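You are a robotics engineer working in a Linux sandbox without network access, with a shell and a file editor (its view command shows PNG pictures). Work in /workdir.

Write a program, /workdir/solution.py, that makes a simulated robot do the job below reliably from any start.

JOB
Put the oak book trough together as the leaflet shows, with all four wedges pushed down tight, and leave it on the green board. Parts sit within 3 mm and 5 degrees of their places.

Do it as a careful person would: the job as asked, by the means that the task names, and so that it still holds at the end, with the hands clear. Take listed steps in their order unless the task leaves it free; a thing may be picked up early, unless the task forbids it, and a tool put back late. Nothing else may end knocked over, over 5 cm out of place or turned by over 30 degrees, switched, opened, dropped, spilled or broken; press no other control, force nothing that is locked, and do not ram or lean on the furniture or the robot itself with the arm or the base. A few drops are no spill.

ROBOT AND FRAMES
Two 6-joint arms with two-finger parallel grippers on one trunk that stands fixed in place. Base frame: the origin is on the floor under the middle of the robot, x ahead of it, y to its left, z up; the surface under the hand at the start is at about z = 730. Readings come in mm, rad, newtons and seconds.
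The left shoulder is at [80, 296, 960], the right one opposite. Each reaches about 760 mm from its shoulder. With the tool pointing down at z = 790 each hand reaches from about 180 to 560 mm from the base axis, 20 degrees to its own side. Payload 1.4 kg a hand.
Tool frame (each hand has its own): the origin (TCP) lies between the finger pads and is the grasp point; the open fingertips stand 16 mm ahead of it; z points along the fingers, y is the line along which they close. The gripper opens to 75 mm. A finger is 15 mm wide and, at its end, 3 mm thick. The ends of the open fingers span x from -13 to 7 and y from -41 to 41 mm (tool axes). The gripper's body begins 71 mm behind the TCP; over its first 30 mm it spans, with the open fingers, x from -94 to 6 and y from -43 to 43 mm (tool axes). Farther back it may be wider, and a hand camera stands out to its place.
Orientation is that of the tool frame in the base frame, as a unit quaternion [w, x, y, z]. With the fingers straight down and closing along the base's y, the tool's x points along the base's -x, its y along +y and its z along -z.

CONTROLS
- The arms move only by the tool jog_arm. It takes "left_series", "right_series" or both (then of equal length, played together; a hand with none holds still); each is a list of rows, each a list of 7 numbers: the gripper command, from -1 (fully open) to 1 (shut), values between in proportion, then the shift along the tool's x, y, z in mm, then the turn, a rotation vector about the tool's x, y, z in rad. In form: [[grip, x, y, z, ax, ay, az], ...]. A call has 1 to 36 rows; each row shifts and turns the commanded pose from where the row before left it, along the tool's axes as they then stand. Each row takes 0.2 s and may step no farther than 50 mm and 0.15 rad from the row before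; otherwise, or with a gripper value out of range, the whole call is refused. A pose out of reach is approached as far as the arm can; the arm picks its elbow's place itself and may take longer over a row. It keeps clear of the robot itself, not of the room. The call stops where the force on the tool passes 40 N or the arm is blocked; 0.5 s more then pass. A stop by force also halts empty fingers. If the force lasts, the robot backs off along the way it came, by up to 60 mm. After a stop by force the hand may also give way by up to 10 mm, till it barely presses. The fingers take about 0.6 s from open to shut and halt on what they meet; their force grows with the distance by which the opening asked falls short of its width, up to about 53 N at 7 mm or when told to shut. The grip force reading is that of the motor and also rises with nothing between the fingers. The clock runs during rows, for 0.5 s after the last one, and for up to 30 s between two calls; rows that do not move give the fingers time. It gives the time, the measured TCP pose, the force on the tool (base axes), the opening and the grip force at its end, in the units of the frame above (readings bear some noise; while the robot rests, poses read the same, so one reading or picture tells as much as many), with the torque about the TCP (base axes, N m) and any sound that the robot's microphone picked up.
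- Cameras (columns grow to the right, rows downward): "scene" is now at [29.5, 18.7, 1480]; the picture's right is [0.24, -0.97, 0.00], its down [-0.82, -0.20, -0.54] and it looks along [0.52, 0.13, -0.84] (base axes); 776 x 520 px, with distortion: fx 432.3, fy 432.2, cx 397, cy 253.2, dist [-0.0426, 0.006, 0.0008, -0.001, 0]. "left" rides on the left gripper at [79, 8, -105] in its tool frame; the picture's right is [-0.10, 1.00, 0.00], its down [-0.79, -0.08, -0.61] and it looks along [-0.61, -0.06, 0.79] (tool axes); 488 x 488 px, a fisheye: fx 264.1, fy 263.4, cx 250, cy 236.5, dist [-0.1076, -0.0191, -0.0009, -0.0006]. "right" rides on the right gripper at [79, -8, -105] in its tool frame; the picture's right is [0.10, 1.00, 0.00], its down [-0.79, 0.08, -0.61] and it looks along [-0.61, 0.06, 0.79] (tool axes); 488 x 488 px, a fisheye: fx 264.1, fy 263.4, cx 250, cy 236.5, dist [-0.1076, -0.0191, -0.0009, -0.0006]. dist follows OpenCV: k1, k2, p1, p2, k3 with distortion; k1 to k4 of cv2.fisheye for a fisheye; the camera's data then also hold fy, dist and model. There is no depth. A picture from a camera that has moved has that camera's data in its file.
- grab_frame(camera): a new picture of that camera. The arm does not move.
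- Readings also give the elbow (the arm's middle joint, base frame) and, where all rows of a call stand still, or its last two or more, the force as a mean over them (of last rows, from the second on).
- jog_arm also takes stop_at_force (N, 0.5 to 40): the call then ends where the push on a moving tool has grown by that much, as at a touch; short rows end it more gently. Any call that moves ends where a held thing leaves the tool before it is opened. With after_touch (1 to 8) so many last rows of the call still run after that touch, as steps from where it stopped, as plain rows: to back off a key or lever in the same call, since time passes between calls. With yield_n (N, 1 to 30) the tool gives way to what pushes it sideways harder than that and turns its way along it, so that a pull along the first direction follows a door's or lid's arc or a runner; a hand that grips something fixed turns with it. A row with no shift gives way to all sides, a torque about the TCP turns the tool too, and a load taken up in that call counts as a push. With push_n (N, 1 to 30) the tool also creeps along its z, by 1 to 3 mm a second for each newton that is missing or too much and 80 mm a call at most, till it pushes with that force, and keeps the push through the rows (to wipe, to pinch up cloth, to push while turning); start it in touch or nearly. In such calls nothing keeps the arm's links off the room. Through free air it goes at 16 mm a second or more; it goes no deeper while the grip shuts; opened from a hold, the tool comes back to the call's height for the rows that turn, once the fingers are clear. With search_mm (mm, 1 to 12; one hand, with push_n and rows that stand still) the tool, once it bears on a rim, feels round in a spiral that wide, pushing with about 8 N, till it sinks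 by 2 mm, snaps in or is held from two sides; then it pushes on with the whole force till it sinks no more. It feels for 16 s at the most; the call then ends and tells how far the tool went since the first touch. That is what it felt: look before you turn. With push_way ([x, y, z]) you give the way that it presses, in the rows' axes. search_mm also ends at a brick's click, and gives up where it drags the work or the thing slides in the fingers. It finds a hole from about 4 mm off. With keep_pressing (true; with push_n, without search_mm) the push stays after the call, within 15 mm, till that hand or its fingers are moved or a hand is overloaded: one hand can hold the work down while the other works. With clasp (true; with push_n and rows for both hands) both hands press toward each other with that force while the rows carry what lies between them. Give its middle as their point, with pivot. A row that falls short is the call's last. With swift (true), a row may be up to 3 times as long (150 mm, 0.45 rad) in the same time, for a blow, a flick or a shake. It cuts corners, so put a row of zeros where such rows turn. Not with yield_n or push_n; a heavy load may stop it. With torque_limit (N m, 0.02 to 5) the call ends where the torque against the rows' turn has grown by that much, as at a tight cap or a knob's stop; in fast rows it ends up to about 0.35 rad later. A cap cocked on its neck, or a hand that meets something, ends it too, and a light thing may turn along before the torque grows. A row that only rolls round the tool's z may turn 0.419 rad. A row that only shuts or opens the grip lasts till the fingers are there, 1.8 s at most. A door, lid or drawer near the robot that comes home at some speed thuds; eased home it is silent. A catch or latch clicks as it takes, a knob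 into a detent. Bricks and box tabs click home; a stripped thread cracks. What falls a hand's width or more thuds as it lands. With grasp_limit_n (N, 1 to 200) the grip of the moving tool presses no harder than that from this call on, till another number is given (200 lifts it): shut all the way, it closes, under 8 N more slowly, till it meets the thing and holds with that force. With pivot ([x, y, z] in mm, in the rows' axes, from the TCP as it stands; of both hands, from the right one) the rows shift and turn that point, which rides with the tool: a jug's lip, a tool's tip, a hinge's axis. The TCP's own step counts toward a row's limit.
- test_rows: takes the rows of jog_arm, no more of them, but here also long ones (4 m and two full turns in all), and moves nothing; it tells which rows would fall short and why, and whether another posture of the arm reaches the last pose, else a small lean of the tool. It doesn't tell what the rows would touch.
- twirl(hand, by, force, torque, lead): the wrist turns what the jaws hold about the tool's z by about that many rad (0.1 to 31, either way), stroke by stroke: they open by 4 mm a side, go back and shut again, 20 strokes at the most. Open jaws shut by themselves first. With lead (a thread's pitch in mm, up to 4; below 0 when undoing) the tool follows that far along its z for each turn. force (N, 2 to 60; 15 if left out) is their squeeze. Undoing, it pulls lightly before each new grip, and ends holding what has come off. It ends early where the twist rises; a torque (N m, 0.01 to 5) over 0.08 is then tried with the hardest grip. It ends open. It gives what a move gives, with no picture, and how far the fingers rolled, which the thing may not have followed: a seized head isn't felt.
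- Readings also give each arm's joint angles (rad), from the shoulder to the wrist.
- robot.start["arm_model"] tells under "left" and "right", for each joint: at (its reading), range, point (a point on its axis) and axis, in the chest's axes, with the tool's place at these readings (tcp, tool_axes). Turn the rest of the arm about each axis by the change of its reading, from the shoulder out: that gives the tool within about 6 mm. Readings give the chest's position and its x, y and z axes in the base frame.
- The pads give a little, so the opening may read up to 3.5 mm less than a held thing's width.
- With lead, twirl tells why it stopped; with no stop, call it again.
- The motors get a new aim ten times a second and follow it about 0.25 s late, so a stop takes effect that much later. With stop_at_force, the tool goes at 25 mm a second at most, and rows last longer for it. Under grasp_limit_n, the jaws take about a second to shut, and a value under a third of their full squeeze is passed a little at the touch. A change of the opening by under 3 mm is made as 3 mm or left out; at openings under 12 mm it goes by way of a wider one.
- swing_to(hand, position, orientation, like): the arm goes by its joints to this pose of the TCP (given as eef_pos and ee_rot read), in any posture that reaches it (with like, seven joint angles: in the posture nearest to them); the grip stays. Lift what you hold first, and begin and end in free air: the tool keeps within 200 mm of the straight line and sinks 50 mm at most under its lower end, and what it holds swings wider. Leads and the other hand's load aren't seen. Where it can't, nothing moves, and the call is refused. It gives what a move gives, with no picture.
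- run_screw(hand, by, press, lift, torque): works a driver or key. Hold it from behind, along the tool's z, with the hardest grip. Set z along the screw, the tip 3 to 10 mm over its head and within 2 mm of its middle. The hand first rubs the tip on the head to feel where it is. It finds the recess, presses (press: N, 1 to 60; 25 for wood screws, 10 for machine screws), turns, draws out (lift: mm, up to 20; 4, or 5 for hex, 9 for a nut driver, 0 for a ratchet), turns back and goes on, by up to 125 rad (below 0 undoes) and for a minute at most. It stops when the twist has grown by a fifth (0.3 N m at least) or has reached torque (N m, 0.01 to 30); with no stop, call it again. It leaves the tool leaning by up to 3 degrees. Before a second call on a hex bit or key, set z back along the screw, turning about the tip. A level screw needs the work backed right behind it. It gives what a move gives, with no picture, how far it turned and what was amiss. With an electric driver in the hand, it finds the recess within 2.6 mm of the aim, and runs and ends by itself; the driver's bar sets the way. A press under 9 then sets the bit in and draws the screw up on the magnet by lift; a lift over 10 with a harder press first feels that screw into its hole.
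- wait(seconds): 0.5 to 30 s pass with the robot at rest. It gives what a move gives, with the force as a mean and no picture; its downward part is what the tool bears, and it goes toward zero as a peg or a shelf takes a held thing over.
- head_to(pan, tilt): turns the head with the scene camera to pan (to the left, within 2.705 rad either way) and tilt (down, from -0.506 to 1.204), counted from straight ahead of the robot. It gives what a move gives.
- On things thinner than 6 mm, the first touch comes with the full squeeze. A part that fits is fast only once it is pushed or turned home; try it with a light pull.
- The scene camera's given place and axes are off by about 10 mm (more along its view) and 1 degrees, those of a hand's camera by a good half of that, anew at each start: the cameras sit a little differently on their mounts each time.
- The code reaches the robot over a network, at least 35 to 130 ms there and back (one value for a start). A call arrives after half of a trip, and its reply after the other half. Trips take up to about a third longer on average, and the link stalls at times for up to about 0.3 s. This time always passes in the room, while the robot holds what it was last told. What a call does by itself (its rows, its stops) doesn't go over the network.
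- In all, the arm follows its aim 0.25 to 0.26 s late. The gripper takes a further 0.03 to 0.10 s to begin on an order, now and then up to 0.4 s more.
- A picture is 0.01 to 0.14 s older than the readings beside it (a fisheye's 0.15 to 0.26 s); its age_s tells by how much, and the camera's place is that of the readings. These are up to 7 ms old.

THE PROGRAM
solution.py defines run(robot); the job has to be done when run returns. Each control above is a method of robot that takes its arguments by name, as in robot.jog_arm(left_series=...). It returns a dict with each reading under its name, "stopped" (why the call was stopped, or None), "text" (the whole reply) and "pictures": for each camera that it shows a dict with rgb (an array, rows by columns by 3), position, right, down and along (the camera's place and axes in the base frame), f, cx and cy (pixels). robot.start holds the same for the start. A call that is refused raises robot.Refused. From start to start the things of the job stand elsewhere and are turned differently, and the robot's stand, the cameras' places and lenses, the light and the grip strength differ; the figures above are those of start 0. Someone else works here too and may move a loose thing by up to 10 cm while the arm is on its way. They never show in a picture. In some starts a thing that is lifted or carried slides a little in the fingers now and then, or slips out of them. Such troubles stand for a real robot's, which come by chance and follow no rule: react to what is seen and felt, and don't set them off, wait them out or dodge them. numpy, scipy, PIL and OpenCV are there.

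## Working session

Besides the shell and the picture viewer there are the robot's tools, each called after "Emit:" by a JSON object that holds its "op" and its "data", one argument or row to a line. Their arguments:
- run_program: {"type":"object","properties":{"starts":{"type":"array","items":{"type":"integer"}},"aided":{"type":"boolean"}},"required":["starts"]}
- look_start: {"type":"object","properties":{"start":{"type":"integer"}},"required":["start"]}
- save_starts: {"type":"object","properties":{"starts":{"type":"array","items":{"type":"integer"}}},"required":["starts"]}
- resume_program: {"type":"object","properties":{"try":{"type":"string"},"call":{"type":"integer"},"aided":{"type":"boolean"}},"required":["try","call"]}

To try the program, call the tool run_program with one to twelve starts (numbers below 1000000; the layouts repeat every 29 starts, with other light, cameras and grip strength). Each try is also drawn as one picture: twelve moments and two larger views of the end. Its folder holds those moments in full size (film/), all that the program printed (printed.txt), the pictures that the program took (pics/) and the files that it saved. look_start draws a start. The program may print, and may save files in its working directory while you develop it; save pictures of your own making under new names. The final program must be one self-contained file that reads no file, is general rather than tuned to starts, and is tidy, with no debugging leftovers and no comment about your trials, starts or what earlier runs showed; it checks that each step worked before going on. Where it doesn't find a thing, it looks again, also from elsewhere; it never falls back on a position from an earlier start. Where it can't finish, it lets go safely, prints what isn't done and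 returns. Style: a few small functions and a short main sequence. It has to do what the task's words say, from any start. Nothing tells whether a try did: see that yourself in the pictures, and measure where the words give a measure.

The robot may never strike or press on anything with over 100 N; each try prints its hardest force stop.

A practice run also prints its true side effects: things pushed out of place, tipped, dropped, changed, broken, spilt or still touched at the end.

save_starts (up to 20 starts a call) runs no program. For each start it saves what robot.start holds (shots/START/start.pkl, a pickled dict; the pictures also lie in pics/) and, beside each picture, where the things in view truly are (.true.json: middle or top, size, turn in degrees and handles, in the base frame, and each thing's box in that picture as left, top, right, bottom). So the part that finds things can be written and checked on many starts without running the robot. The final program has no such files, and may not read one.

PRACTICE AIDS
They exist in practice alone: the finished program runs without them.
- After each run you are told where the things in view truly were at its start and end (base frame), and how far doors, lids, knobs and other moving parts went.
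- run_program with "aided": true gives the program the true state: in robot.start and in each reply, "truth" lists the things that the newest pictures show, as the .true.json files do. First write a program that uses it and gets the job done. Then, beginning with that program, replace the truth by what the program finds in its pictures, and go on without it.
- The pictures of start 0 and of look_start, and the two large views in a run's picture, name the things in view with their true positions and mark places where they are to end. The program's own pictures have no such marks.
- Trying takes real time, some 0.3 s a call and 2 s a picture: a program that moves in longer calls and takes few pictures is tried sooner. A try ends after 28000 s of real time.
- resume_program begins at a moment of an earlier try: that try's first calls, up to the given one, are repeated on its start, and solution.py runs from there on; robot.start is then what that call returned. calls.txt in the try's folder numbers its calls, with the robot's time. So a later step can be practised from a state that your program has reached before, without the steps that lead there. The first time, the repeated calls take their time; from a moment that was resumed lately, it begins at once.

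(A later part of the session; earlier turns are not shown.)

```bash
cd /workdir/src; cat h_grip.py; cat ../dev/hooks.py
```

```text
# ---------------------------------------------------------------- taking, carrying and letting go

# Each part's width between fingers that close along its x, y or z, and the room left on either side as they come and go.
WIDTHS = {"shelf": (58, 0, 18), "rail": (18, 0, 44), "end": (0, 18, 0), "block": (0, 44, 0), "wedge": (7.6, 12.3, WEDGE_LENGTH)}
ROOM = {"shelf": 8.5, "rail": 11, "end": 14, "block": 12, "wedge": 10}
WEDGE_OPENING = WIDTHS["wedge"][0] + 2 * ROOM["wedge"]
# An upright wedge is held low down to hand it over, and by its head to drive it on the left (1) or right (-1).
LOW_GRASP = shift(0, -7, 42.5) @ tool(-90, -45)
HEAD_GRASP = {side: shift(0, 11 * side, 66) @ tool(-90 * side, 45) for side in (1, -1)}


def width_at(part, grasp):
    return WIDTHS[part.name][np.abs(grasp[:3, 1]).argmax()]


def opening_for(part, grasp):
    return width_at(part, grasp) + 2 * ROOM[part.name]


def grasps(hand, part):
    """Tool poses, in the part's axes, in which the hand can hold it as it lies."""
    up = part.T[2, :3]
    if part.name == "end":
        return [shift(-18, 0, 98) @ tool(0, pitch) for pitch in (35, 20, 50)] * bool(up[2] > 0.7)
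    if part.name == "block":
        return [shift(-55, 0, 24) @ tool(0, pitch) for pitch in (30, 15, 45)]
    if part.name == "wedge":
        return [spin(Z, turn) @ LOW_GRASP for turn in (0, 180)] if up[2] > 0.7 else pinches(part, 22, (0, 180), (0, 20, -20))
    return straddles(hand, part, {"left": (0, -25), "right": (-25, -50)}[hand.side], (28, 40, 15))


def straddles(hand, bar, places, pitches):
    """Grasps across a bar at these places along it, with the hand leaning to its own side."""
    lying = spin(Y, 0 if bar.T[2, 2] > 0.7 else -90)
    return [lying @ shift(0, y, 9) @ tool(-90 * hand.sign, pitch) for y in places for pitch in pitches]


def pinches(wedge, along, yaws, pitches):
    """Grasps with the fingertips on a wedge that lies flat, so far from its tip; at yaw 0 they close across it."""
    up = wedge.T[2, :3]
    across = np.cross(up, Z) / norm(np.cross(up, Z))
    lying = pose((0, 0, along), np.column_stack([np.cross(across, up), across, up]))
    return [lying @ shift(z=abs(pitch) / 9) @ tool(yaw, pitch) @ shift(z=-12.5) for pitch in pitches for yaw in yaws]


def rough_grasps(hand, part):
    """Grasps that will do to move a part elsewhere."""
    if part.name in BODY:
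        return straddles(hand, part, (0, 25, -25, 50, -50), (28, 40, 15, 43, 0))
    if part.name != "wedge":
        return grasps(hand, part)
    if part.T[2, 2] > 0.7:
        return [shift(z=50) @ tool(yaw, pitch) for pitch in (0, 30, -30, 55, -55) for yaw in (0, 90, 180, 270)]
    return [g for along, yaws in ((32, (0, 180, 90, 270)), (12, (0, 180)), (52, (0, 180))) for g in pinches(part, along, yaws, (0, 25, -25, 42, -42))]


def backed(part, T, mm):
    """Tool pose T, drawn back from a part. From a bar it goes straight up, which keeps the camera off an end that stands by."""
    return shift(z=mm) @ T if part.name in BODY else T @ shift(z=-mm)


def best_grasp(bench, hand, part, T, options=None):
    """The easiest grasp on the part, were it at pose T, and its rating."""
    def ratings(grasp):
        return ease(bench, hand, [backed(part, T @ grasp, mm) for mm in (0, 30, 65)], opening_for(part, grasp), part.family())
    return choose(options or grasps(hand, part), ratings)


def off_by(hand, T):
    miss = gap(hand.T, T)
    return norm(np.r_[miss[:3], 50 * miss[3:]])


def gauge(bench, wedge):
    """Finds in the last picture how deep a wedge sits in its slot. Mainly its two ends show that, so each depth is tried."""
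    bar, seat = bench.joints[wedge]
    others = [p for p in bench.parts if p is not wedge] + bench.blockers()

    def hits_less_misses(T):
        wedge.place(T)
        fit(bench.views, [wedge], {wedge: wedge.freedom()}, others, FINE[-2:])
        return (2 * wedge.found - 1) * wedge.in_view
    hits_less_misses(max((bar.T @ slot_of(bar.name, np.sign(seat[1, 3]), depth) for depth in np.arange(TIGHT + 1, 8, -1.5)), key=hits_less_misses))


def come_near(bench, hand, part, grasp):
    """Brings the open hand in front of its grasp on a part, and makes sure of the part from there.

    From afar a hand arrives a good way off, most of all the first time, and a loose part may have been moved.
    So the hand first stops where it has room for both."""
    before, front, room = part.T, inv(part.T) @ backed(part, part.T @ grasp, 65), 14 if hand.width else 40
    top = 0 if part.parent else corners_of(bench, part, part.T)[:, 2].max() + 16
    stops = map(hand.pose_at, detours(hand, part.T @ front))
    first, _ = choose(stops, lambda T: np.divide([T[2, 3] - top, clearance(bench, hand, T)], room))
    for k in range(4):
        travel(bench, hand, part.T @ front if k else first)
        hand.set_opening(opening_for(part, grasp))
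        bench.look(hand)
        if part in bench.wedges and bench.host(part) in bench.bars:
            gauge(bench, part)
        elif part.found < 0.75 and not part.parent:
            search(bench, bench.views[0], part)
        if norm(gap(before, part.T)[3:]) > 0.6:
            raise Trouble(f"the {part.name} lies otherwise than it did")
        if part.found > 0.5 and off_by(hand, part.T @ front) < 22:
            return
    raise Trouble(f"the {part.name} is not where it was", part)


def take(bench, hand, part, grasp):
    """Closes the hand on a part; `grasp` is the tool's pose in the part's axes."""
    come_near(bench, hand, part, grasp)
    within = 1 if part.name == "wedge" else 1.6
    for back in (25, 0, 0, 0):
        goal, seen_at = backed(part, part.T @ grasp, back), part.at
        if off_by(hand, goal) < 1.5 * within:
            break
        if off_by(hand, goal) > 12:
            hand.glide(backed(part, goal, 4), 12 if back else 4)
        hand.settle(goal, 3 if back else within)
        bench.look(hand)
        if norm(part.at - seen_at) > 12 or (part.found < 0.5 and (back or part not in bench.wedges)):
            raise Trouble(f"the {part.name} has moved", part)
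        if not back and off_by(hand, part.T @ grasp) > 11:
            raise Trouble(f"the {hand.name} does not get round the {part.name}")
    hand.set_opening(0)
    hand.width = width_at(part, grasp)
    if abs(hand.opening + 1 - hand.width) > 3:
        raise Trouble(f"the {hand.name} missed the {part.name}", None if part in bench.joints else part)
    if part is bench.block and not part.handled:
        bench.block_home = flat(part.T)
    hand.load, hand.hold, hand.standing, hand.firm, part.handled = part, apply(inv(part.T), hand.at), True, False, True
    bench.relink()


def carry_to(hand, T):
    """The tool pose that brings the hand's load to pose T."""
    return T @ inv(hand.load.T) @ hand.T


def has_dropped(hand):
    return hand.load and hand.opening < hand.width - 4.5


def check_hold(hand):
    """Makes sure that the hand still has its load. A hold that has gone bad is told once: it still serves to put the load down."""
    part = hand.load
    if has_dropped(hand):
        raise Trouble(f"the {hand.name} has lost the {part.name}", part)
    if hand.hold is None or hand.firm:
        return
    if share_found(part.family())[0] < 0.4 or (part.name == "end" and norm(apply(part.T, hand.hold) - hand.at) > 14):
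        hand.hold = None
        raise Trouble(f"the {part.name} has slid in the {hand.name}", part)


def lift(bench, hand, mm):
    hand.standing = False
    hand.glide(shift(z=mm) @ hand.T, 8)
    bench.look(hand)
    check_hold(hand)


def release(bench, hand):
    """Opens the hand and draws it back."""
    part, hand.load = hand.load, None
    hand.follow([hand.q])
    hand.set_opening(hand.width + 2 * ROOM[part.name])
    bench.relink()
    hand.glide(backed(part, hand.T, 45))
    bench.look(hand)


def corners_of(bench, part, T):
    """The corners of a part and of what hangs on it, were it at pose T."""
    return np.vstack([apply(T @ inv(part.T) @ p.T, p.shape.corners) for p in part.family() if p in bench.parts])


def resting(bench, part, T):
    """Pose T, tipped about its x axis till a bar that sticks out of it touches the board too."""
    if bench.shelf not in part.family()[1:] or bench.ends[1] in part.family():
        return T
    edge = T @ shift(y=-END_HALF)
    _, y, z = apply(inv(edge), corners_of(bench, part, T)).T
    return edge @ pose(turn=X * np.min(z[y < -100] / -y[y < -100])) @ inv(edge) @ T


def on_board(bench, points):
    return (np.abs(apply(inv(bench.board.T), points)[:, :2]) < (162, 375)).all()


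def spots(bench, part, yaws):
    """Places on the board for a part: where it is, then the others from the nearest on."""
    places = [bench.board.T @ shift(x, y) @ spin(Z, yaw) for x in range(-90, 91, 15) for y in range(-340, 261, 20) for yaw in yaws]
    places.sort(key=lambda T: norm(T[:2, 3] - part.at[:2]) + 3 * abs(heading(inv(flat(part.T)) @ T)))
    return [T for T in [flat(part.T)] + places if on_board(bench, corners_of(bench, part, T))]


def stand(bench, hand, T):
    """Sets the load on the board at pose T and keeps hold of it."""
    if not hand.standing or norm(hand.load.at - T[:3, 3]) > 5:
        if hand.standing:
            lift(bench, hand, 8)
        travel(bench, hand, shift(z=7) @ carry_to(hand, T))
        bench.look(hand)
        check_hold(hand)
        hand.glide(shift(z=1) @ carry_to(hand, T), 3)
        hand.standing = True
    hand.glide(carry_to(hand, T), 3)
    bench.look(hand)


def put_down(bench, hand, T):
    stand(bench, hand, T)
    if bench.shelf in hand.load.family()[1:]:
        stand(bench, hand, resting(bench, hand.load, flat(hand.load.T)))
    release(bench, hand)


def room_round(part, T, others):
    """How near a part with what hangs on it would come to the others, were it at pose T."""
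    points = np.vstack([apply(T @ inv(part.T) @ p.T, p.shape.points[::7]) for p in part.family()])
    return min(p.shape.distance(apply(inv(p.T), points)).min() for p in others)


def handiest(bench, hands, part):
    """The easiest rough grasp on a part by any of these hands, its rating and that hand."""
    return max(((*best_grasp(bench, hand, part, part.T, rough_grasps(hand, part)), hand) for hand in hands), key=lambda way: way[1])


def relocate(bench, mover, grasp, part, suits):
    """The mover takes a part to the nearest place that `suits` rates well."""
    if mover.load:
        set_aside(bench, mover)
    lie = inv(flat(part.T)) @ part.T
    take(bench, mover, part, grasp)

    def ratings(T):
        yield from ease(bench, mover, [carry_to(mover, T)], mover.opening + 17)
        yield suits(T)
    yaws = range(0, 360, 45) if part in bench.wedges else (0, -12, -24)
    put_down(bench, mover, choose([T @ lie for T in spots(bench, part, yaws)], ratings)[0])
    park(bench, mover)


def make_room(bench, part):
    """Moves the nearest of the part's neighbours away, of those that stand free."""
    free = [p for p in (*bench.bars, *bench.ends, bench.block) if p not in bench.joints and p.lineage()[-1] in bench.parts]
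    gaps = {p: room_round(part, part.T, p.lineage()[-1].family()) for p in free if p is not part}
    for neighbour in sorted((p for p in gaps if gaps[p] < 60 and bench.ends[1] not in p.lineage()[-1].children), key=gaps.get):
        grasp, rating, mover = handiest(bench, bench.hands, neighbour)
        if rating > -0.3:
            return relocate(bench, mover, grasp, neighbour, lambda T: room_round(neighbour, T, [part]) / 80)


def fetch(bench, hand, part):
    """Takes a part. Where the hand cannot get at it well, it is first put in a better place."""
    if hand.load is part:
        return
    if hand.load:
        set_aside(bench, hand)
    grasp, rating = best_grasp(bench, hand, part, part.T)
    if rating < 0.4 and part not in bench.joints and part is not bench.host(bench.shelf):
        rough, better, mover = handiest(bench, (hand.other, hand), part)
        if better > max(rating + 0.2, -0.3):
            relocate(bench, mover, rough, part, lambda T: 1.3 * best_grasp(bench, hand, part, T)[1])
            grasp, rating = best_grasp(bench, hand, part, part.T)
    if rating < -0.3:
        make_room(bench, part)
        raise Trouble(f"the {hand.name} cannot get at the {part.name}", part)
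    take(bench, hand, part, grasp)


def set_aside(bench, hand):
    """Puts the hand's load down on the nearest free place; a wedge well away from the rest, as it may topple."""
    part, small = hand.load, hand.load in bench.wedges

    def ratings(T):
        if small:
            yield room_round(part, T, set(bench.parts) - {part}) / 65
        yield from ease(bench, hand, [backed(part, carry_to(hand, T), mm) for mm in (0, 45)], hand.opening + 20)
    if not hand.standing:
        lie = min(LIES[part.name], key=lambda L: max((L @ inv(part.T) @ hand.T)[2, 2], -0.55))
        places = [resting(bench, part, T @ lie) for T in spots(bench, part, range(0, 360, 45) if small else (0, -20, 20))]
        stand(bench, hand, choose(places, ratings)[0])
    if bench.shelf in part.family()[1:]:
        stand(bench, hand, resting(bench, part, flat(part.T)))
    release(bench, hand)


# ======== DEV HOOKS
import sys, pickle, time as _time, base64 as _b64
_count=[0]; CAP=[1150,4]
class _Cap(Exception): pass
_look=Bench.look; _view=Bench.view; _views=[]
def _v(self,camera):
    r=self.robot.grab_frame(camera=camera.name); v=View(r["pictures"][camera.name],camera); _views.append(v)
    tr=r.get('truth') or []
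    for t in (tr['things'] if isinstance(tr,dict) else tr):
        k=t['name']; c=np.array(t.get('centre',t.get('top')),float); old=_TR.setdefault(k,[])
        if not any(norm(c-o)<0.6 for o in old[-12:]):
            old.append(c); print(_count[0],_now(self),k,c,t.get('size'),t.get('yaw'),file=_TL,flush=True)
    if camera.name=='scene' and sys._getframe(1).f_code.co_name not in('look','<listcomp>'): pickle.dump((encode(self,([],{})),[('scene',{**v.lens,'rgb':cv2.imencode('.png',v.lens['rgb'])[1]})]),open('s%03d.pkl'%_count[0],'wb'))
    return v
_TR={}; _TL=open('truth.txt','w')
Bench.view=_v
_LOG=open('log.txt','w')
def log(*a): print(*a,file=_LOG,flush=True)
def _dump(self,tag=''):
    for v in _views:
        im=overlay(v,[self.board]+self.parts,self.blockers(),2)
        if v.fisheye: im=im[::-1,::-1]
        cv2.imwrite('v%03d_%s.jpg'%(_count[0],v.camera.name),im[:,:,::-1],[1,85])
    _views.clear(); _count[0]+=1
def _now(b): return max(h.reply['time_s'] for h in b.hands)
def _l(self,*hands,**k):
    if _now(self)>CAP[0]: log('CAP'); raise _Cap()
    b={h:h.T for h in (*self.hands,self.head)}; state=encode(self,(hands,k)); t=_time.process_time(); s=_look(self,*hands,**k)
    pickle.dump((state,[(v.camera.name,{**v.lens,'rgb':cv2.imencode('.png',v.lens['rgb'])[1]}) for v in _views]),open('k%03d.pkl'%_count[0],'wb'))
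    log('  look',_count[0],'t=%.0f'%_now(self),'(%.1fs)'%(_time.process_time()-t),'%.2f'%s,*[h.name[0]+str((gap(b[h],h.T)*[1,1,1,57,57,57]).round(1)) for h in hands],' '.join('%s%.2f/%d'%(p.name[0],p.found,p.in_view) for p in self.parts if p.in_view>10))
    _dump(self); return s
Bench.look=_l
def checkpoint(bench,name):
    bench.robot.wait(seconds=0.51)
    pickle.dump(encode(bench),open('cp_%s.pkl'%name,'wb'))
    log('checkpoint',name,'t=',_now(bench))
def restore(robot,blob):
    return decode(pickle.loads(_b64.b64decode(blob)),robot)[0]
_upd=Hand.update; _JL=open('joints.txt','w')
def _u(self,reply):
    _upd(self,reply); s=self.side
    print(s,reply['time_s'],*joints_for(s,self.aim)[0].round(5),*self.q.round(5),*reply[s+'_ft_force'],*reply[s+'_torque'],self.opening,reply[s+'_finger_force'],file=_JL,flush=True)
    if 'text' in reply and any(w in reply['text'] for w in ('sound','click','thud','heard')): log('  SOUND',reply['time_s'],[l for l in reply['text'].split('\n') if any(w in l for w in ('sound','click','thud','heard'))])
Hand.update=_u
def _wrap(name):
    f=globals()[name]
    def g(*a,**k):
        log(name,*[x.name if isinstance(x,Thing) else x for x in a if isinstance(x,(Thing,int,float,str))]); return f(*a,**k)
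    globals()[name]=g
for _n in ('take','lift','release','put_down','join','hand_over','lay_by','set_wedge','recover','park','fasten','draw_wedge','drive','start_wedge','level','start_end','set_aside','find_again','search','supply_wedge','move_block','bring_together','press_home','relocate','make_room'):
    if _n in globals(): _wrap(_n)
_feed=feed
def feed(b,hs,t,n,aside,slide=None):
    log('feed',hs[0].load.name,aside,n,'' if slide is None else 'second'); r=_feed(b,hs,t,n,aside,slide); log('  FED',hs[0].load.name,r); return r
_brace=brace
def brace(hs,p,f): log('    brace',f); _brace(hs,p,f)
_push=push
def push(hs,p,f,sway=0):
    h=hs[0]; a=apply(inv(h.T),p); b=apply(inv(hs[-1].T),p); _push(hs,p,f,sway); R=h.load.T[:3,:3].T
    log('    push %.1f'%norm(f),'moved',R@(apply(h.T,a)-p),R@(apply(hs[-1].T,b)-p) if len(hs)>1 else '')
_choose=choose
def choose(o,r):
    t=_time.process_time(); x=_choose(o,r)
    if sys._getframe(2).f_code.co_name=='ratings' or (sys._getframe(1).f_code.co_name=='travel' and x[1]>0.9): return x
    log('  choose',sys._getframe(1).f_code.co_name,show(x[0]) if isinstance(x[0],np.ndarray) and x[0].shape==(4,4) else '','%.2f (%.1fs)'%(x[1],_time.process_time()-t)); return x
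_misfit=misfit
def misfit(*a):
    m=_misfit(*a)
    if sys._getframe(1).f_code.co_name=='miss_at': log('    misfit',sys._getframe(1).f_locals['depth'],m)
    return m
def _state(b):
    o=[]
    for bar in b.bars:
        if bar in b.joints:
            o.append('%s L%.1f %s'%(bar.name[0],ENTRY-sunk(bar,b.ends[0],1),misfit(bar,b.ends[0].T@seat_of(bar.name),(0,-TIP,0))[[0,2]].round(1)))
            if b.ends[1] in b.joints or b.right.load is b.ends[1]: o.append('R%.1f'%(ENTRY-sunk(bar,b.ends[1],-1)))
    o+=['w%s%+d %.1f'%(bar.name[0],s,b.height(w)) for bar in b.bars for s in(1,-1) if (w:=b.wedge_in(bar,s))]
    return 'tilt %.1f '%np.degrees(b.ends[0].T[2,1])+' '.join(o)
_l0=Bench.look
def _l2(self,*e):
    s=_l0(self,*e)
    if self.shelf in self.joints and sys._getframe(1).f_code.co_name in('press_home','drive','release','level','start_wedge','come_near','miss_at'): log('      ',_state(self))
    return s
Bench.look=_l2
_gauge=gauge
def gauge(b,w):
    _gauge(b,w); log('    gauge %.1f'%b.height(w),'%.2f/%d'%(w.found,w.in_view))
_search=search
def search(b,v,p):
    r=_search(b,v,p); log('    found',r,'%.2f'%p.found,show(p.T)); return r
_print=print; _tr=[0]
def print(*a,**k):
    _print(*a,**k)
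    if not k:
        log('PRINT',*a)
        if str(a[0]).startswith('While'):
            _tr[0]+=1
            if _tr[0]>CAP[1]: raise _Cap()
def _cp(name):
    f=globals()[name]
    def g(b,*a):
        f(b,*a); _cp.n+=1; checkpoint(b,str(_cp.n))
    globals()[name]=g
_cp.n=0; _cp('join'); _cp('fasten')
_run=run
def run(robot):
    try: _run(robot)
    except _Cap: _print('cap')
_settle=Hand.settle
def _st(self,T,within,point=None,axes=np.eye(3),tries=8):
    t=self.reply['time_s']; tip=apply(inv(self.T),self.at if point is None else point); _settle(self,T,within,point,axes,tries)
    if sys._getframe(1).f_code.co_name=='aim':
        m=lever(apply(T,tip)-T[:3,3])@gap(T,self.T)
        log('    aim',sys._getframe(1).f_locals['depth'],'%.1f'%within[0],'%.0fs'%(self.reply['time_s']-t),np.r_[axes.T@m[:3],np.degrees(axes.T@m[3:])].round(1))
Hand.settle=_st
```

```bash
cd /workdir; cat /tmp/h13.py; python3 /tmp/h13.py | tail -60; ls runs | tail -5; tail -12 runs/040_*/truth.txt | tail -30
```

```text
import glob,re,collections,numpy as np,json
np.set_printoptions(precision=2,suppress=True,linewidth=200)
r='runs/040_start130'
fs=sorted(glob.glob(r+'/pics/*.json')); print(len(fs),[f for f in fs if 'true' in f][:3])
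S=collections.defaultdict(list); bars=collections.defaultdict(list)
for r in sorted(glob.glob('runs/03[3-9]_*')+glob.glob('runs/040_*')):
    try: P=open(r+'/printed.txt').read()
    except: continue
    if 'together and wedged' not in P: continue
    L=open(r+'/log.txt').read().split('\n'); drives=[]; cur=None; t=0
    for l in L:
        m=re.match(r'\s+look (\d+) t=(\d+)',l)
        if m:
            t=float(m[2])
            if cur: cur[2].append(t)
        m=re.match(r'drive (\w+) hand (\w*)',l)
        if m: cur=[m[1],m[2],[]]; drives.append(cur)
        elif l.startswith(('release','PRINT')): cur=None
    if len(drives)!=6: continue
    rows=[]
    for l in open(r+'/truth.txt'):
        p=l.split(); v=np.array(re.search(r'\[([^\]]*)\]',l)[1].split(),float); rows.append((float(p[1]),' '.join(p[2:4]),v))
    t0=drives[2][2][0]
    for n in('shelf','rail'):
        z=[v for t,k,v in rows if k=='trough '+n]; bars[n].append(z[-1][2])
    c=[v for t,k,v in rows if k=='trough shelf'][-1]
    for t,k,v in rows:
        if k=='dark wedge' and t>t0-30 and abs(abs(v[1]-c[1])-135)<25 and (770<v[2]<783 and abs(v[0]-c[0])<30 or 837<v[2]<850):
            key=('left' if v[1]>c[1] else 'right','shelf' if v[2]<800 else 'rail')
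            last=[d for d in drives if (d[0],d[1])==key and d[2][0]<=t+0.6]
            if last:
                d=last[-1]; dt=t-d[2][-1]; rnd=drives.index(d)
                b='push%d'%np.argmin(np.abs(np.array(d[2])-t)) if dt<1 else '%03d'%min(x for x in(10,30,60,100,150,250,400,999) if dt<x)
                S[rnd,key,b].append(v[2])
for k in sorted(S): print(k,len(S[k]),'%.2f'%np.mean(S[k]),np.unique(S[k],return_counts=True))
for k in bars: print(k,np.unique(bars[k],return_counts=True))
218 []
(0, ('left', 'shelf'), '999') 86 776.17 (array([773., 775., 776., 777., 778.]), array([ 4,  1, 54, 26,  1]))
(1, ('left', 'rail'), '250') 20 842.05 (array([842., 843.]), array([19,  1]))
(1, ('left', 'rail'), '400') 71 842.03 (array([841., 842., 843.]), array([ 1, 67,  3]))
(1, ('left', 'rail'), '999') 3 842.00 (array([842.]), array([3]))
(2, ('right', 'shelf'), '010') 4 774.50 (array([774., 775.]), array([2, 2]))
(2, ('right', 'shelf'), '060') 31 774.90 (array([774., 775., 776.]), array([ 4, 26,  1]))
(2, ('right', 'shelf'), '100') 22 775.27 (array([775., 776.]), array([16,  6]))
(2, ('right', 'shelf'), '150') 30 775.90 (array([775., 776.]), array([ 3, 27]))
(2, ('right', 'shelf'), '250') 5 776.00 (array([776.]), array([5]))
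(2, ('right', 'shelf'), 'push0') 40 776.33 (array([775., 776., 777., 778., 779.]), array([11, 14,  8,  5,  2]))
(2, ('right', 'shelf'), 'push1') 40 774.10 (array([774., 775.]), array([36,  4]))
(3, ('right', 'rail'), '010') 7 841.14 (array([840., 841., 842.]), array([1, 4, 2]))
(3, ('right', 'rail'), '030') 13 840.92 (array([840., 841., 842.]), array([ 2, 10,  1]))
(3, ('right', 'rail'), '060') 10 841.10 (array([841., 842.]), array([9, 1]))
(3, ('right', 'rail'), '100') 2 842.00 (array([842.]), array([2]))
(3, ('right', 'rail'), '150') 3 842.00 (array([842.]), array([3]))
(3, ('right', 'rail'), 'push0') 40 843.05 (array([841., 842., 843., 844., 845., 846., 847.]), array([ 9,  7, 10,  4,  8,  1,  1]))
(3, ('right', 'rail'), 'push1') 40 840.50 (array([840., 841., 843.]), array([24, 14,  2]))
(4, ('left', 'shelf'), '010') 4 774.00 (array([774.]), array([4]))
(4, ('left', 'shelf'), '030') 12 774.08 (array([774., 775.]), array([11,  1]))
(4, ('left', 'shelf'), '060') 3 774.67 (array([774., 775.]), array([1, 2]))
(4, ('left', 'shelf'), 'push0') 40 774.77 (array([774., 775.]), array([ 9, 31]))
(4, ('left', 'shelf'), 'push1') 38 773.74 (array([773., 774.]), array([10, 28]))
(4, ('left', 'shelf'), 'push2') 1 772.00 (array([772.]), array([1]))
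(5, ('left', 'rail'), '010') 2 840.00 (array([840.]), array([2]))
(5, ('left', 'rail'), 'push0') 41 840.83 (array([840., 841.]), array([ 7, 34]))
(5, ('left', 'rail'), 'push1') 34 840.00 (array([840.]), array([34]))
shelf (array([779., 780.]), array([40,  1]))
rail (array([845.]), array([41]))
042_start148
042_start149
042_start150
043_start149
043_start178tail: option used in invalid context -- 1
```

```bash
cd /workdir; cat dev/res.py /tmp/r1.py; ls runs/040_start130/cp_*; tail -30 runs/040_start130/log.txt | cut -c1-200; tail -8 runs/040_start130/calls.txt | cut -c1-200; cat src/g_move.py
```

```text
import sys,pickle,subprocess
# res.py RUN LOOKNO|cpname test.py : builds a solution that resumes; prints the call number
run,what,test=sys.argv[1:4]; import glob,re
d=glob.glob('/workdir/runs/'+(run if '_' in run else '%03d_*'%int(run)))[0]
log=open(d+'/log.txt').read()
if what.isdigit():
    state=pickle.load(open(d+'/k%03d.pkl'%int(what),'rb'))[0]
else: state=pickle.load(open(d+'/cp_%s.pkl'%what,'rb'))
pickle.dump(state,open('/tmp/state.pkl','wb'))
t=max(o['reply']['time_s'] for n,o in state[0] if n=='Hand')
calls=[l.split() for l in open(d+'/calls.txt')]
c=[x for x in calls if abs(float(x[1])-t)<0.051 and x[3]!='grab_frame']
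subprocess.run(['python3','/workdir/dev/build.py',test,'/tmp/state.pkl'])
print(d.split('/')[-1],'call',c)
CAP[:]=[1000,4]
def run(robot):
    b=restore(robot,BLOB)
    try: assemble(b)
    except _Cap: _print('cap')
_ck=checkpoint
def checkpoint(b,name):
    _ck(b,name); raise _Cap()
runs/040_start130/cp_1.pkl
runs/040_start130/cp_2.pkl
runs/040_start130/cp_3.pkl
runs/040_start130/cp_4.pkl
runs/040_start130/cp_5.pkl
runs/040_start130/cp_6.pkl
runs/040_start130/cp_7.pkl
runs/040_start130/cp_8.pkl
runs/040_start130/cp_9.pkl
       tilt -0.2 s L0.1 [-2.4 -1.2] R0.0 r L0.6 [-2.3 -2. ] R0.3 ws+1 0.5 ws-1 -0.7 wr+1 -0.8 wr-1 -2.0
    push 14.1 moved [-0.17  0.08 -1.4 ] 
  look 154 t=844 (0.2s) 0.95 l[-0.1 -0.2  0.3 -0.1 -0.2  0. ] s1.00/63 r0.90/48 e0.96/188 w1.00/26 w0.77/22
       tilt -0.3 s L0.1 [-2.1 -2. ] R0.0 r L0.8 [-2.  -2.7] R0.3 ws+1 -0.6 ws-1 -0.7 wr+1 -0.8 wr-1 -2.0
release left hand
  look 155 t=849 (0.2s) 0.93 l[ 0.9 -0.3 -0.4  0.1 -0.1 -0.1] s0.98/52 r0.88/42 e0.98/173 w0.72/39 w0.77/43
       tilt -0.2 s L0.0 [-1.3 -0.8] R0.0 r L0.2 [-1.1 -1.6] R0.3 ws+1 -0.2 ws-1 -0.7 wr+1 -0.8 wr-1 -2.0
checkpoint 8 t= 849.2
fasten left hand rail
take left hand wedge
  choose come_near [411.66 231.98 919.8   98.1   99.02 -43.76] 1.00 (0.0s)
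  look 156 t=854 (0.2s) 0.92 l[ 0.8  0.3  0.5 -0.1  0.1  0. ] s1.00/39 r0.97/39 e0.90/31 e0.91/160 b0.82/22 w0.80/20 w0.92/24
       tilt 0.1 s L-0.1 [-0.9  0.2] R-0.0 r L-0.3 [-0.7 -0.6] R0.3 ws+1 -0.2 ws-1 -0.7 wr+1 -0.9 wr-1 -2.0
    gauge -1.0 0.96/24
  look 157 t=859 (0.2s) 0.95 l[-0.9  0.   0.4  0.   0.2  0. ] s1.00/33 r0.97/35 e0.92/153 b0.94/18 w0.88/24 w0.97/35
  look 158 t=864 (0.2s) 0.96 l[-0.3 -0.7  0.1  0.  -0.1  0.1] s0.98/50 r0.95/39 e0.99/173 b0.83/18 w0.80/30 w0.89/36
drive left hand rail
    push 9.1 moved [-0.09  0.41 -1.7 ] 
  look 159 t=869 (0.2s) 0.96 l[-0.2 -0.1  0.1 -0.1  0.  -0. ] s1.00/52 r0.97/36 e0.98/175 b0.72/18 w0.85/26 w0.95/20
       tilt -0.5 s L-0.1 [-1.  -2.7] R0.0 r L0.4 [-0.9 -3.4] R0.3 ws+1 -0.1 ws-1 -0.7 wr+1 -2.6 wr-1 -2.0
    push 14.1 moved [-0.11 -0.24 -1.02] 
  look 160 t=872 (0.2s) 0.96 l[ 0.1 -0.   0.3 -0.  -0.   0. ] s1.00/51 r1.00/36 e0.98/176 b0.83/18 w0.80/30 w1.00/21
       tilt -0.5 s L-0.1 [-1.4 -3. ] R0.0 r L0.6 [-1.3 -3.6] R0.2 ws+1 -0.1 ws-1 -0.7 wr+1 -3.4 wr-1 -2.0
release left hand
  look 161 t=877 (0.2s) 0.93 l[ 0.7 -0.1 -0.7  0.1  0.  -0.1] s1.00/45 r1.00/46 e0.90/176 b0.89/18 w0.77/22 w0.78/18
       tilt -0.1 s L-0.1 [-1.1 -1.1] R0.0 r L0.1 [-1.  -1.7] R0.3 ws+1 -0.1 ws-1 -0.7 wr+1 -2.0 wr-1 -2.0
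checkpoint 9 t= 877.0
park right hand
park left hand
PRINT The trough is together and wedged.
670 872.3 s grab_frame
671 873.8 s jog_arm
672 875.2 s jog_arm
673 877.0 s jog_arm
674 877.2 s grab_frame
675 878.5 s wait
676 882.5 s jog_arm
677 885.8 s jog_arm


# ---------------------------------------------------------------- moving about

# Room that is left to the leaflet behind the board and to other things beside it, in the board's axes.
SURROUNDS = Shape([box((190, 600), (-900, 900), (0, 280)), box((100, 600), (-900, -515), (0, 220))], pitch=50)
# The robot's trunk and shoulders, which it will not take its hands near.
TRUNK = Shape([box((-200, 172), (-412, 412), (600, 868))] + [box((-20, 140), (y - 70, y + 70), (600, 985)) for y in (300, -300)], pitch=50)
DETOURS = sorted(box((0, -50, -120), (0, 45, 110), (0, 30, 70, 120, 190)), key=norm)


def clearance(bench, hand, T, opening=None, skip=(), alone=False):
    """The smallest gap (mm) between anything else and the hand with what it carries, at tool pose T."""
    centres, radii = hand.balls(T, hand.opening if opening is None else opening)
    as_read = links(hand.side, joints_for(hand.side, inv(hand.base) @ T)[0] - hand.offsets)[-1]
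    gaps = [(TRUNK.distance(apply(as_read @ inv(T), centres)) - radii).min() - 3]
    parts = [p for p in bench.parts if p not in skip]
    gaps.append((centres[:, 2] - np.where(radii > 0, radii, -12)).min() - BOARD_Z)
    carried = [p for p in parts if p in hand.family()]
    for part in carried:
        points = apply(T @ inv(hand.T) @ part.T, part.shape.points[::7])
        centres, radii = np.vstack([centres, points]), np.r_[radii, 0.025 * norm(points - T[:3, 3], axis=1)]
        gaps.append(points[:, 2].min() + 12 - BOARD_Z)
    gaps.append((SURROUNDS.distance(apply(inv(bench.board.T), centres)) - radii).min())
    gaps += [(p.shape.distance(apply(inv(p.T), centres)) - radii).min() for p in parts if p not in carried]
    if not alone:
        theirs, their_radii = hand.other.balls(hand.other.T, hand.other.opening)
        gaps.append((cdist(centres, theirs) - radii[:, None] - their_radii).min() - 5)
    return min(gaps)


def ease(bench, hand, poses, opening=None, skip=()):
    """Ratings of the hand's reach and room at these poses: 1 or more is ample, below 0 it cannot be there."""
    yield from (hand.joints(T)[1] / 0.25 for T in poses)
    yield from (clearance(bench, hand, T, opening, skip, True) / 10 for T in poses)


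def choose(options, ratings):
    """The first of the options whose ratings are all ample, else the one whose worst is best; and that rating."""
    best = None, -np.inf
    for option in options:
        worst = 1
        for rating in ratings(option):
            worst = min(worst, rating)
            if worst < best[1] + 0.05:
                break
        else:
            best = option, worst
            if worst > 0.95:
                break
    return best


def detours(hand, T):
    """Joint angles at pose T and round it: nearer to the robot, out to the hand's own side and higher up."""
    around = [hand.joints(pose(offset * (1, hand.sign, 1)) @ T)[0] for offset in DETOURS]
    return around[:1] + [q.clip(LOW + (0.1, 0.1, 0.62, 0.1, 0.1, 0.1), HIGH - 0.1) for q in around[1:]]


def over_board(bench, hand, q):
    """A rating that is low for a load at the board's front edge or beyond: if it fell there, it would be out of reach."""
    return 0.3 if hand.load and (inv(bench.board.T) @ hand.pose_at(q))[0, 3] < -135 else 1


def leg(hand, start, end):
    """Joint angles from one posture to another, a row's step apart."""
    change = gap(hand.pose_at(start), hand.pose_at(end))
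    count = int(max(norm(change[:3]) / 25, norm(change[3:]) / 0.11, np.abs(end - start).max() / 0.1) + 0.99)
    return list(np.linspace(start, end, count + 1)[1:])


def travel(bench, hand, goal):
    """Takes the hand to a pose by the shortest way that is free."""
    ends = [(P[:3, 3], clearance(bench, hand, P)) for P in (hand.T, goal)]
    if hand.joints(goal)[1] < 0 or ends[1][1] < -12:
        raise Trouble(f"the {hand.name} cannot reach its place")
    least = min(5, *(room for _, room in ends)) - 3
    stops = detours(hand, hand.T) + detours(hand, goal)
    places, last = np.array([hand.pose_at(q)[:3, 3] for q in stops]), len(DETOURS)

    def rate(i, j):
        yield over_board(bench, hand, stops[j]) if j % last else 1
        path = [stops[i]] + leg(hand, stops[i], stops[j])
        halves = [q for a, b in zip(path, path[1:]) for q in ((a + b) / 2, b)]
        for P in map(hand.pose_at, halves[2::5] + halves):
            wanted = min(20, *(room + 0.3 * norm(P[:3, 3] - at) - 2 for at, room in ends))
            yield (clearance(bench, hand, P) - least) / (wanted - least)
    worst = functools.cache(lambda i, j: min(rate(i, j), default=1))
    routes = sorted(([0, i, last + j, last] for i in range(last) for j in range(last)), key=lambda r: norm(np.diff(places[r], axis=0), axis=1).sum())
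    route, rating = choose(routes, lambda r: itertools.chain([worst(*r[:2]), worst(*r[2:])], rate(*r[1:3])))
    if rating < 0:
        raise Trouble(f"the {hand.name} has no free way")
    hand.follow([q for i, j in zip(route, route[1:]) for q in leg(hand, stops[i], stops[j])] or [hand.q])


def make_way(bench, hand, goal, onward=None):
    """Moves the hand aside, or on toward its next place, where the other hand with its load would come too near it at that goal."""
    other, now = hand.other, hand.other.T

    def ratings(q):
        for T in (goal, now):
            other.place(T)
            room = clearance(bench, hand, hand.pose_at(q))
            other.place(now)
            yield room / 15
    if min(ratings(hand.q)) < 1:
        stops = detours(hand, hand.T) if onward is None else sum(zip(detours(hand, onward), detours(hand, hand.T)), ())
        stop, _ = choose(stops, lambda q: itertools.chain([over_board(bench, hand, q)], ratings(q)))
        travel(bench, hand, hand.pose_at(stop))


def park(bench, hand):
    travel(bench, hand, shift(290, 440 * hand.sign, 1000) @ tool(-45 * hand.sign, 25))


def viewpoints(bench):
    """Pictures of the board: from the head, then from each empty hand held over it."""
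    yield bench.view(bench.head.camera)
    for y, hand in itertools.product((200, 0), bench.hands):
        if not hand.load:
            places = [bench.board.T @ shift(x, hand.sign * (y - nearer), 190) @ tool(0, -10) for nearer in (0, 70, -70, -140, 140) for x in (0, -60, -120)]
            place, rating = choose(places, lambda T: ease(bench, hand, [T]))
            if rating > 0.3:
                travel(bench, hand, place)
                bench.look(hand)
                yield bench.views[0]
                park(bench, hand)


def find_again(bench):
    """Finds the lost parts, and any others that are not where they were thought to be."""
    for view in viewpoints(bench):
        bench.relink()
        loose = sorted((p for p in bench.parts if p.lineage()[-1] in bench.parts), key=lambda p: len(p.lineage()))
        fit([view], loose, {p: p.freedom(2) for p in loose}, bench.blockers() + [p for p in bench.parts if p not in loose], FINE[2:])
        doubted = [p for p in loose if p in bench.lost or (p.found < 0.75 and p.in_view > 25 and not view.fisheye)]
        for part in doubted:
            part.found = 0
        bench.lost = [p for p in doubted if not search(bench, view, p)]
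        if not bench.lost:
            return rejoin(bench)
    raise Trouble(f"the {bench.lost[0].name} was not found")


def survey(bench):
    """Finds the board, the parts and the hands."""
    for hand in bench.hands:
        hand.glide(shift(z=1000 - hand.at[2]) @ hand.T, 25)
        bench.board.place(shift(450, 50, BOARD_Z))
        park(bench, hand)
    for pan, tilt in ((None, None), (0, 1.0), (0.4, 1.0), (-0.4, 1.0)):
        if tilt:
            bench.robot.head_to(pan=pan, tilt=tilt)
            bench.head.place(camera_pose(bench.robot.grab_frame(camera="scene")["pictures"]["scene"]))
        view = bench.view(bench.head.camera)
        if find_board(bench, view):
            break
    else:
        raise Trouble("the green board was not found")
    bench.lost = [p for p in (*bench.bars, *bench.ends, bench.block) if not search(bench, view, p)]
    things = [bench.board] + bench.parts
    fit([view], things, {t: t.freedom(2) for t in things} | {bench.head: bench.head.freedom(20)}, bench.blockers(), FINE[2:])
    for hand in bench.hands:
        for yaw in (45, 25, 60):
            if locate_hand(bench, hand):
                break
            travel(bench, hand, shift(310, 380 * hand.sign, 980) @ tool(-yaw * hand.sign, 10))
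        else:
            raise Trouble(f"the {hand.name}'s camera does not make out the board")
    if bench.lost:
        find_again(bench)
    bench.ends.sort(key=lambda end: -end.at[1])
```

```bash
cd /workdir; cp -r src /tmp/src_043; cat /tmp/ed1.py | head -20; grep -n "TIGHT\|\.height(" src/*.py | cut -c1-170; cat src/f_find.py
```

```text
import re
def sub(f, a, b, n=1):
    s=open('/workdir/src/'+f).read()
    assert s.count(a)>=1, (f, a)
    assert n==0 or s.count(a)==n, (f, a, s.count(a))
    open('/workdir/src/'+f,'w').write(s.replace(a,b))
def cut(f, start, end, new):
    s=open('/workdir/src/'+f).read()
    i=s.index(start); j=s.index(end,i) if end else len(s)
    open('/workdir/src/'+f,'w').write(s[:i]+new+s[j:])
src/b_kit.py:14:WEDGE_LENGTH, TIGHT = 64.0, 45.0
src/b_kit.py:54:def slot_of(kind, side, depth=TIGHT, short=0.0):
src/b_kit.py:58:    middle, lean = (np.interp(depth, (8, 22, TIGHT), values) for values in ((135.5, 136.6, 135.35), (7, 2, 3.2)))
src/h_grip.py:85:    hits_less_misses(max((bar.T @ slot_of(bar.name, np.sign(seat[1, 3]), depth) for depth in np.arange(TIGHT + 1, 8, -1.5)), key=hits_less_misses))
src/j_wedge.py:131:        if bench.height(wedge) > 8:
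src/j_wedge.py:135:            depths = np.arange(TIGHT, TIGHT - bench.height(wedge), -3)[::-1]
src/j_wedge.py:141:        if k and bench.height(wedge) < 1:
src/j_wedge.py:143:    if bench.height(wedge) > 3:


# ---------------------------------------------------------------- finding things with no first guess

LIES = {
    "shelf": [shift(z=9), shift(z=29) @ spin(Y, 90)],
    "rail": [shift(z=22), shift(z=9) @ spin(Y, 90)],
    "end": [np.eye(4), pose((0, 65, 9), X * np.pi / 2), pose((0, -65, 9), -X * np.pi / 2)],
    "block": [np.eye(4)],
    "wedge": [np.eye(4), pose((-32, 0, 3.8), Y * np.pi / 2), *(shift(0, 32 * s, 4.8) @ spin(X, 86.8 * s) for s in (1, -1))],
}
# Where to look, in the board's axes: on it, and beside it clear of its edge's shadow.
REGION = np.vstack([box(range(-160, 161, 4), range(-376, 377, 4), [0]),
                    *(box(range(-160, 161, 4), side * np.arange(400, 461, 4), [TABLE_Z - BOARD_Z]) for side in (1, -1))])


def flat(T):
    """The pose on the board under pose T, with the same heading."""
    return shift(*T[:2, 3], BOARD_Z) @ spin(Z, heading(T))


def plane_map(view, colour, centre, blockers):
    """How well each spot on the board's plane, 2 mm apart, shows a material; what is known to hide it counts as not."""
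    corner = np.array([centre[0] - 400, centre[1] - 700, BOARD_Z])
    spots = corner + 2.0 * np.stack([*np.mgrid[:400, :700], np.zeros((400, 700))], -1)
    pixels, inside = view.project(spots)
    like = (likeness(view.sample(pixels), colour) * inside).astype(np.float32)
    eye = view.camera.at
    for thing in blockers:
        for corners in thing.shape.pieces:
            points = apply(thing.T, corners)
            if points[:, 2].max() < eye[2] - 10:
                shadow = eye + (points - eye) * ((eye[2] - BOARD_Z) / (eye[2] - points[:, 2:]))
                cv2.fillConvexPoly(like, cv2.convexHull(((shadow - corner)[:, 1::-1] / 2).round().astype(np.int32)), 0)
    return cv2.GaussianBlur(like, (0, 0), 0.8), corner


def guesses(view, part, lie, like, corner, region):
    """The likeliest poses of a part that lies in the given way, by its outline in a plane map."""
    shape, eye = part.shape, view.camera.at
    some, middle = slice(None, None, max(1, len(shape.points) // 110)), apply(lie, shape.corners.mean(0))

    def at(points, values=like):
        shadow = eye[:2] + (points[..., :2] - eye[:2]) * ((eye[2] - BOARD_Z) / (eye[2] - points[..., 2:]))
        cells = ((shadow - corner[:2]) / 2 + 0.5).astype(int)
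        return values[cells[..., 0].clip(0, like.shape[0] - 1), cells[..., 1].clip(0, like.shape[1] - 1)]
    places = region + [0, 0, middle[2]]
    places = places[(at(places) > 0.5) & (at(places, cv2.blur(like, (61, 61))) < 0.85)]
    results, widest = [], 180 if part.name in ("end", "wedge") else 90
    for yaw in np.arange(-widest, widest, 600 / np.ptp(shape.corners, axis=0).max()):
        T = spin(Z, yaw) @ pose(-middle) @ lie
        likely = places[at(places[:, None] + 0.8 * apply(T, shape.corners[::2])).mean(1) > 0.6]
        points, a, b = apply(T, shape.points[some]), shape.side_a[some] @ T[:3, :3].T, shape.side_b[some] @ T[:3, :3].T
        outline = ((eye - likely) @ a.T > 0) != ((eye - likely) @ b.T > 0)
        edge = likely[:, None] + points
        score = ((at(edge - 2.5 * (a + b)) - at(edge + 3.5 * (a + b))) * outline).sum(1) / outline.sum(1)
        results += [(score[k], pose(likely[k]) @ T) for k in np.argsort(-score)[:20]]
    best = []
    for _, T in sorted(results, key=lambda r: -r[0])[:200]:
        if len(best) < 4 and all(np.abs(apply(T, shape.corners) - apply(B, shape.corners)).max() > 15 for B in best):
            best.append(T)
    return best


def search(bench, view, part):
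    """Looks for a part where it was or in a seat close by, then round there, then all over. Gives whether it was found."""
    others = [p for p in bench.parts if p not in part.family()]
    known = [p for p in others if p.found > 0.6 or (p in bench.wedges and p.parent in others and p.parent.found > 0.6)] + bench.blockers()
    before, small, region = part.T, part in bench.wedges, apply(bench.board.T, REGION)
    seats = [host.T @ seat @ shift(z=up) for host, seat in bench.seats(part) if small for up in (0, 15)]
    free = [T for T in seats if T[2, 3] > BOARD_Z and all(norm(w.at - T[:3, 3]) > 25 for w in bench.wedges if w in known)]

    def within(mm):
        yield from [before] + [T for T in free if norm((T - before)[:2, 3]) < mm]
        if mm > 45:
            like, corner = plane_map(view, "drab" if small else part.shape.colour, bench.board.at, known)
            for lie in [inv(flat(before)) @ before] if part in bench.bars and part.children else LIES[part.name]:
                yield from guesses(view, part, lie, like, corner, region[norm(region - before[:3, 3], axis=1) < mm])
    part.rest()
    for mm, least in ((45, 0.65 if small and part in bench.joints else 0.88), (170, 0.76), (np.inf, 0.85 if small else 0.7)):
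        part.found = best_fit([view], [part], part, within(mm), 3, known + part.family()[1:], [(6, 4, 3, 2, 2)], enough=0.9)
        if part.found > least:
            part.place(part.T @ spin(Z, 180 * (small and abs(heading(inv(before) @ part.T)) > 90)))
            return True
    part.place(before)
    part.found = 0
    return False


def rejoin(bench):
    """Works out from where the parts are which of them are joined."""
    bench.joints = {}
    for part in bench.parts:
        for host, seat in bench.seats(part):
            _, low, high = PLAY["slot" if part in bench.wedges else "loose"]
            off = misfit(part, host.T @ seat, PIVOTS[part.name])
            if np.abs(off - off.clip(low, high)).max() < 5:
                bench.joints[part] = host, seat
    bench.tight = [w for w in bench.tight if bench.host(w) in bench.bars]
    bench.relink()


def find_board(bench, view):
    like, corner = plane_map(view, "green", (480, 0), [])
    results = []
    for yaw in range(-30, 31, 2):
        stencil = np.zeros((360, 480), np.float32)
        for grow, value in ((25, -1), (0, 1)):
            corners = apply(spin(Z, yaw), box((-165 - grow, 165 + grow), (-380 - grow, 380 + grow), [0]))
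            cv2.fillConvexPoly(stencil, cv2.convexHull((corners[:, 1::-1] / 2 + (240, 180)).astype(np.int32)), value)
        score = cv2.filter2D(like, -1, stencil, borderType=cv2.BORDER_CONSTANT) / (stencil > 0).sum()
        cell = np.unravel_index(score.argmax(), score.shape)
        results.append((score.max(), pose(corner + 2 * np.r_[cell, 0]) @ spin(Z, yaw)))
    score, T = max(results, key=lambda r: r[0])
    bench.board.place(T)
    bench.board.rest()
    freedom = {bench.board: bench.board.freedom(20), bench.head: bench.head.freedom(20)}
    return score > 0.4 and fit([view], [bench.board], freedom, bench.blockers(), (16,) + FINE) > 0.5


def locate_hand(bench, hand):
    """Finds how the camera sits on the gripper from the fingers in its picture, then the hand's true pose from the board and the parts."""
    view = bench.view(hand.camera)
    seeds = [hand.T @ pose(off) @ inv(hand.T) @ hand.camera.T for off in (0 * X, 7 * X, -7 * X, 7 * Z, -7 * Z, 6 * Y, -6 * Y)]
    if best_fit([view], list(hand.fingers.values()), hand.camera, seeds, 1, [hand.palm], enough=0.92) < 0.6:
        return False
    seeds = [moved(hand.T, np.r_[0, 0, 0, 0.07 * axis]) for axis in (0 * Y, Y, -Y, X, -X, Z, -Z)]
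    if best_fit([view], [bench.board] + bench.parts, hand, seeds, 2.5, bench.blockers()) < 0.6:
        return False
    hand.learn(True)
    return True
```

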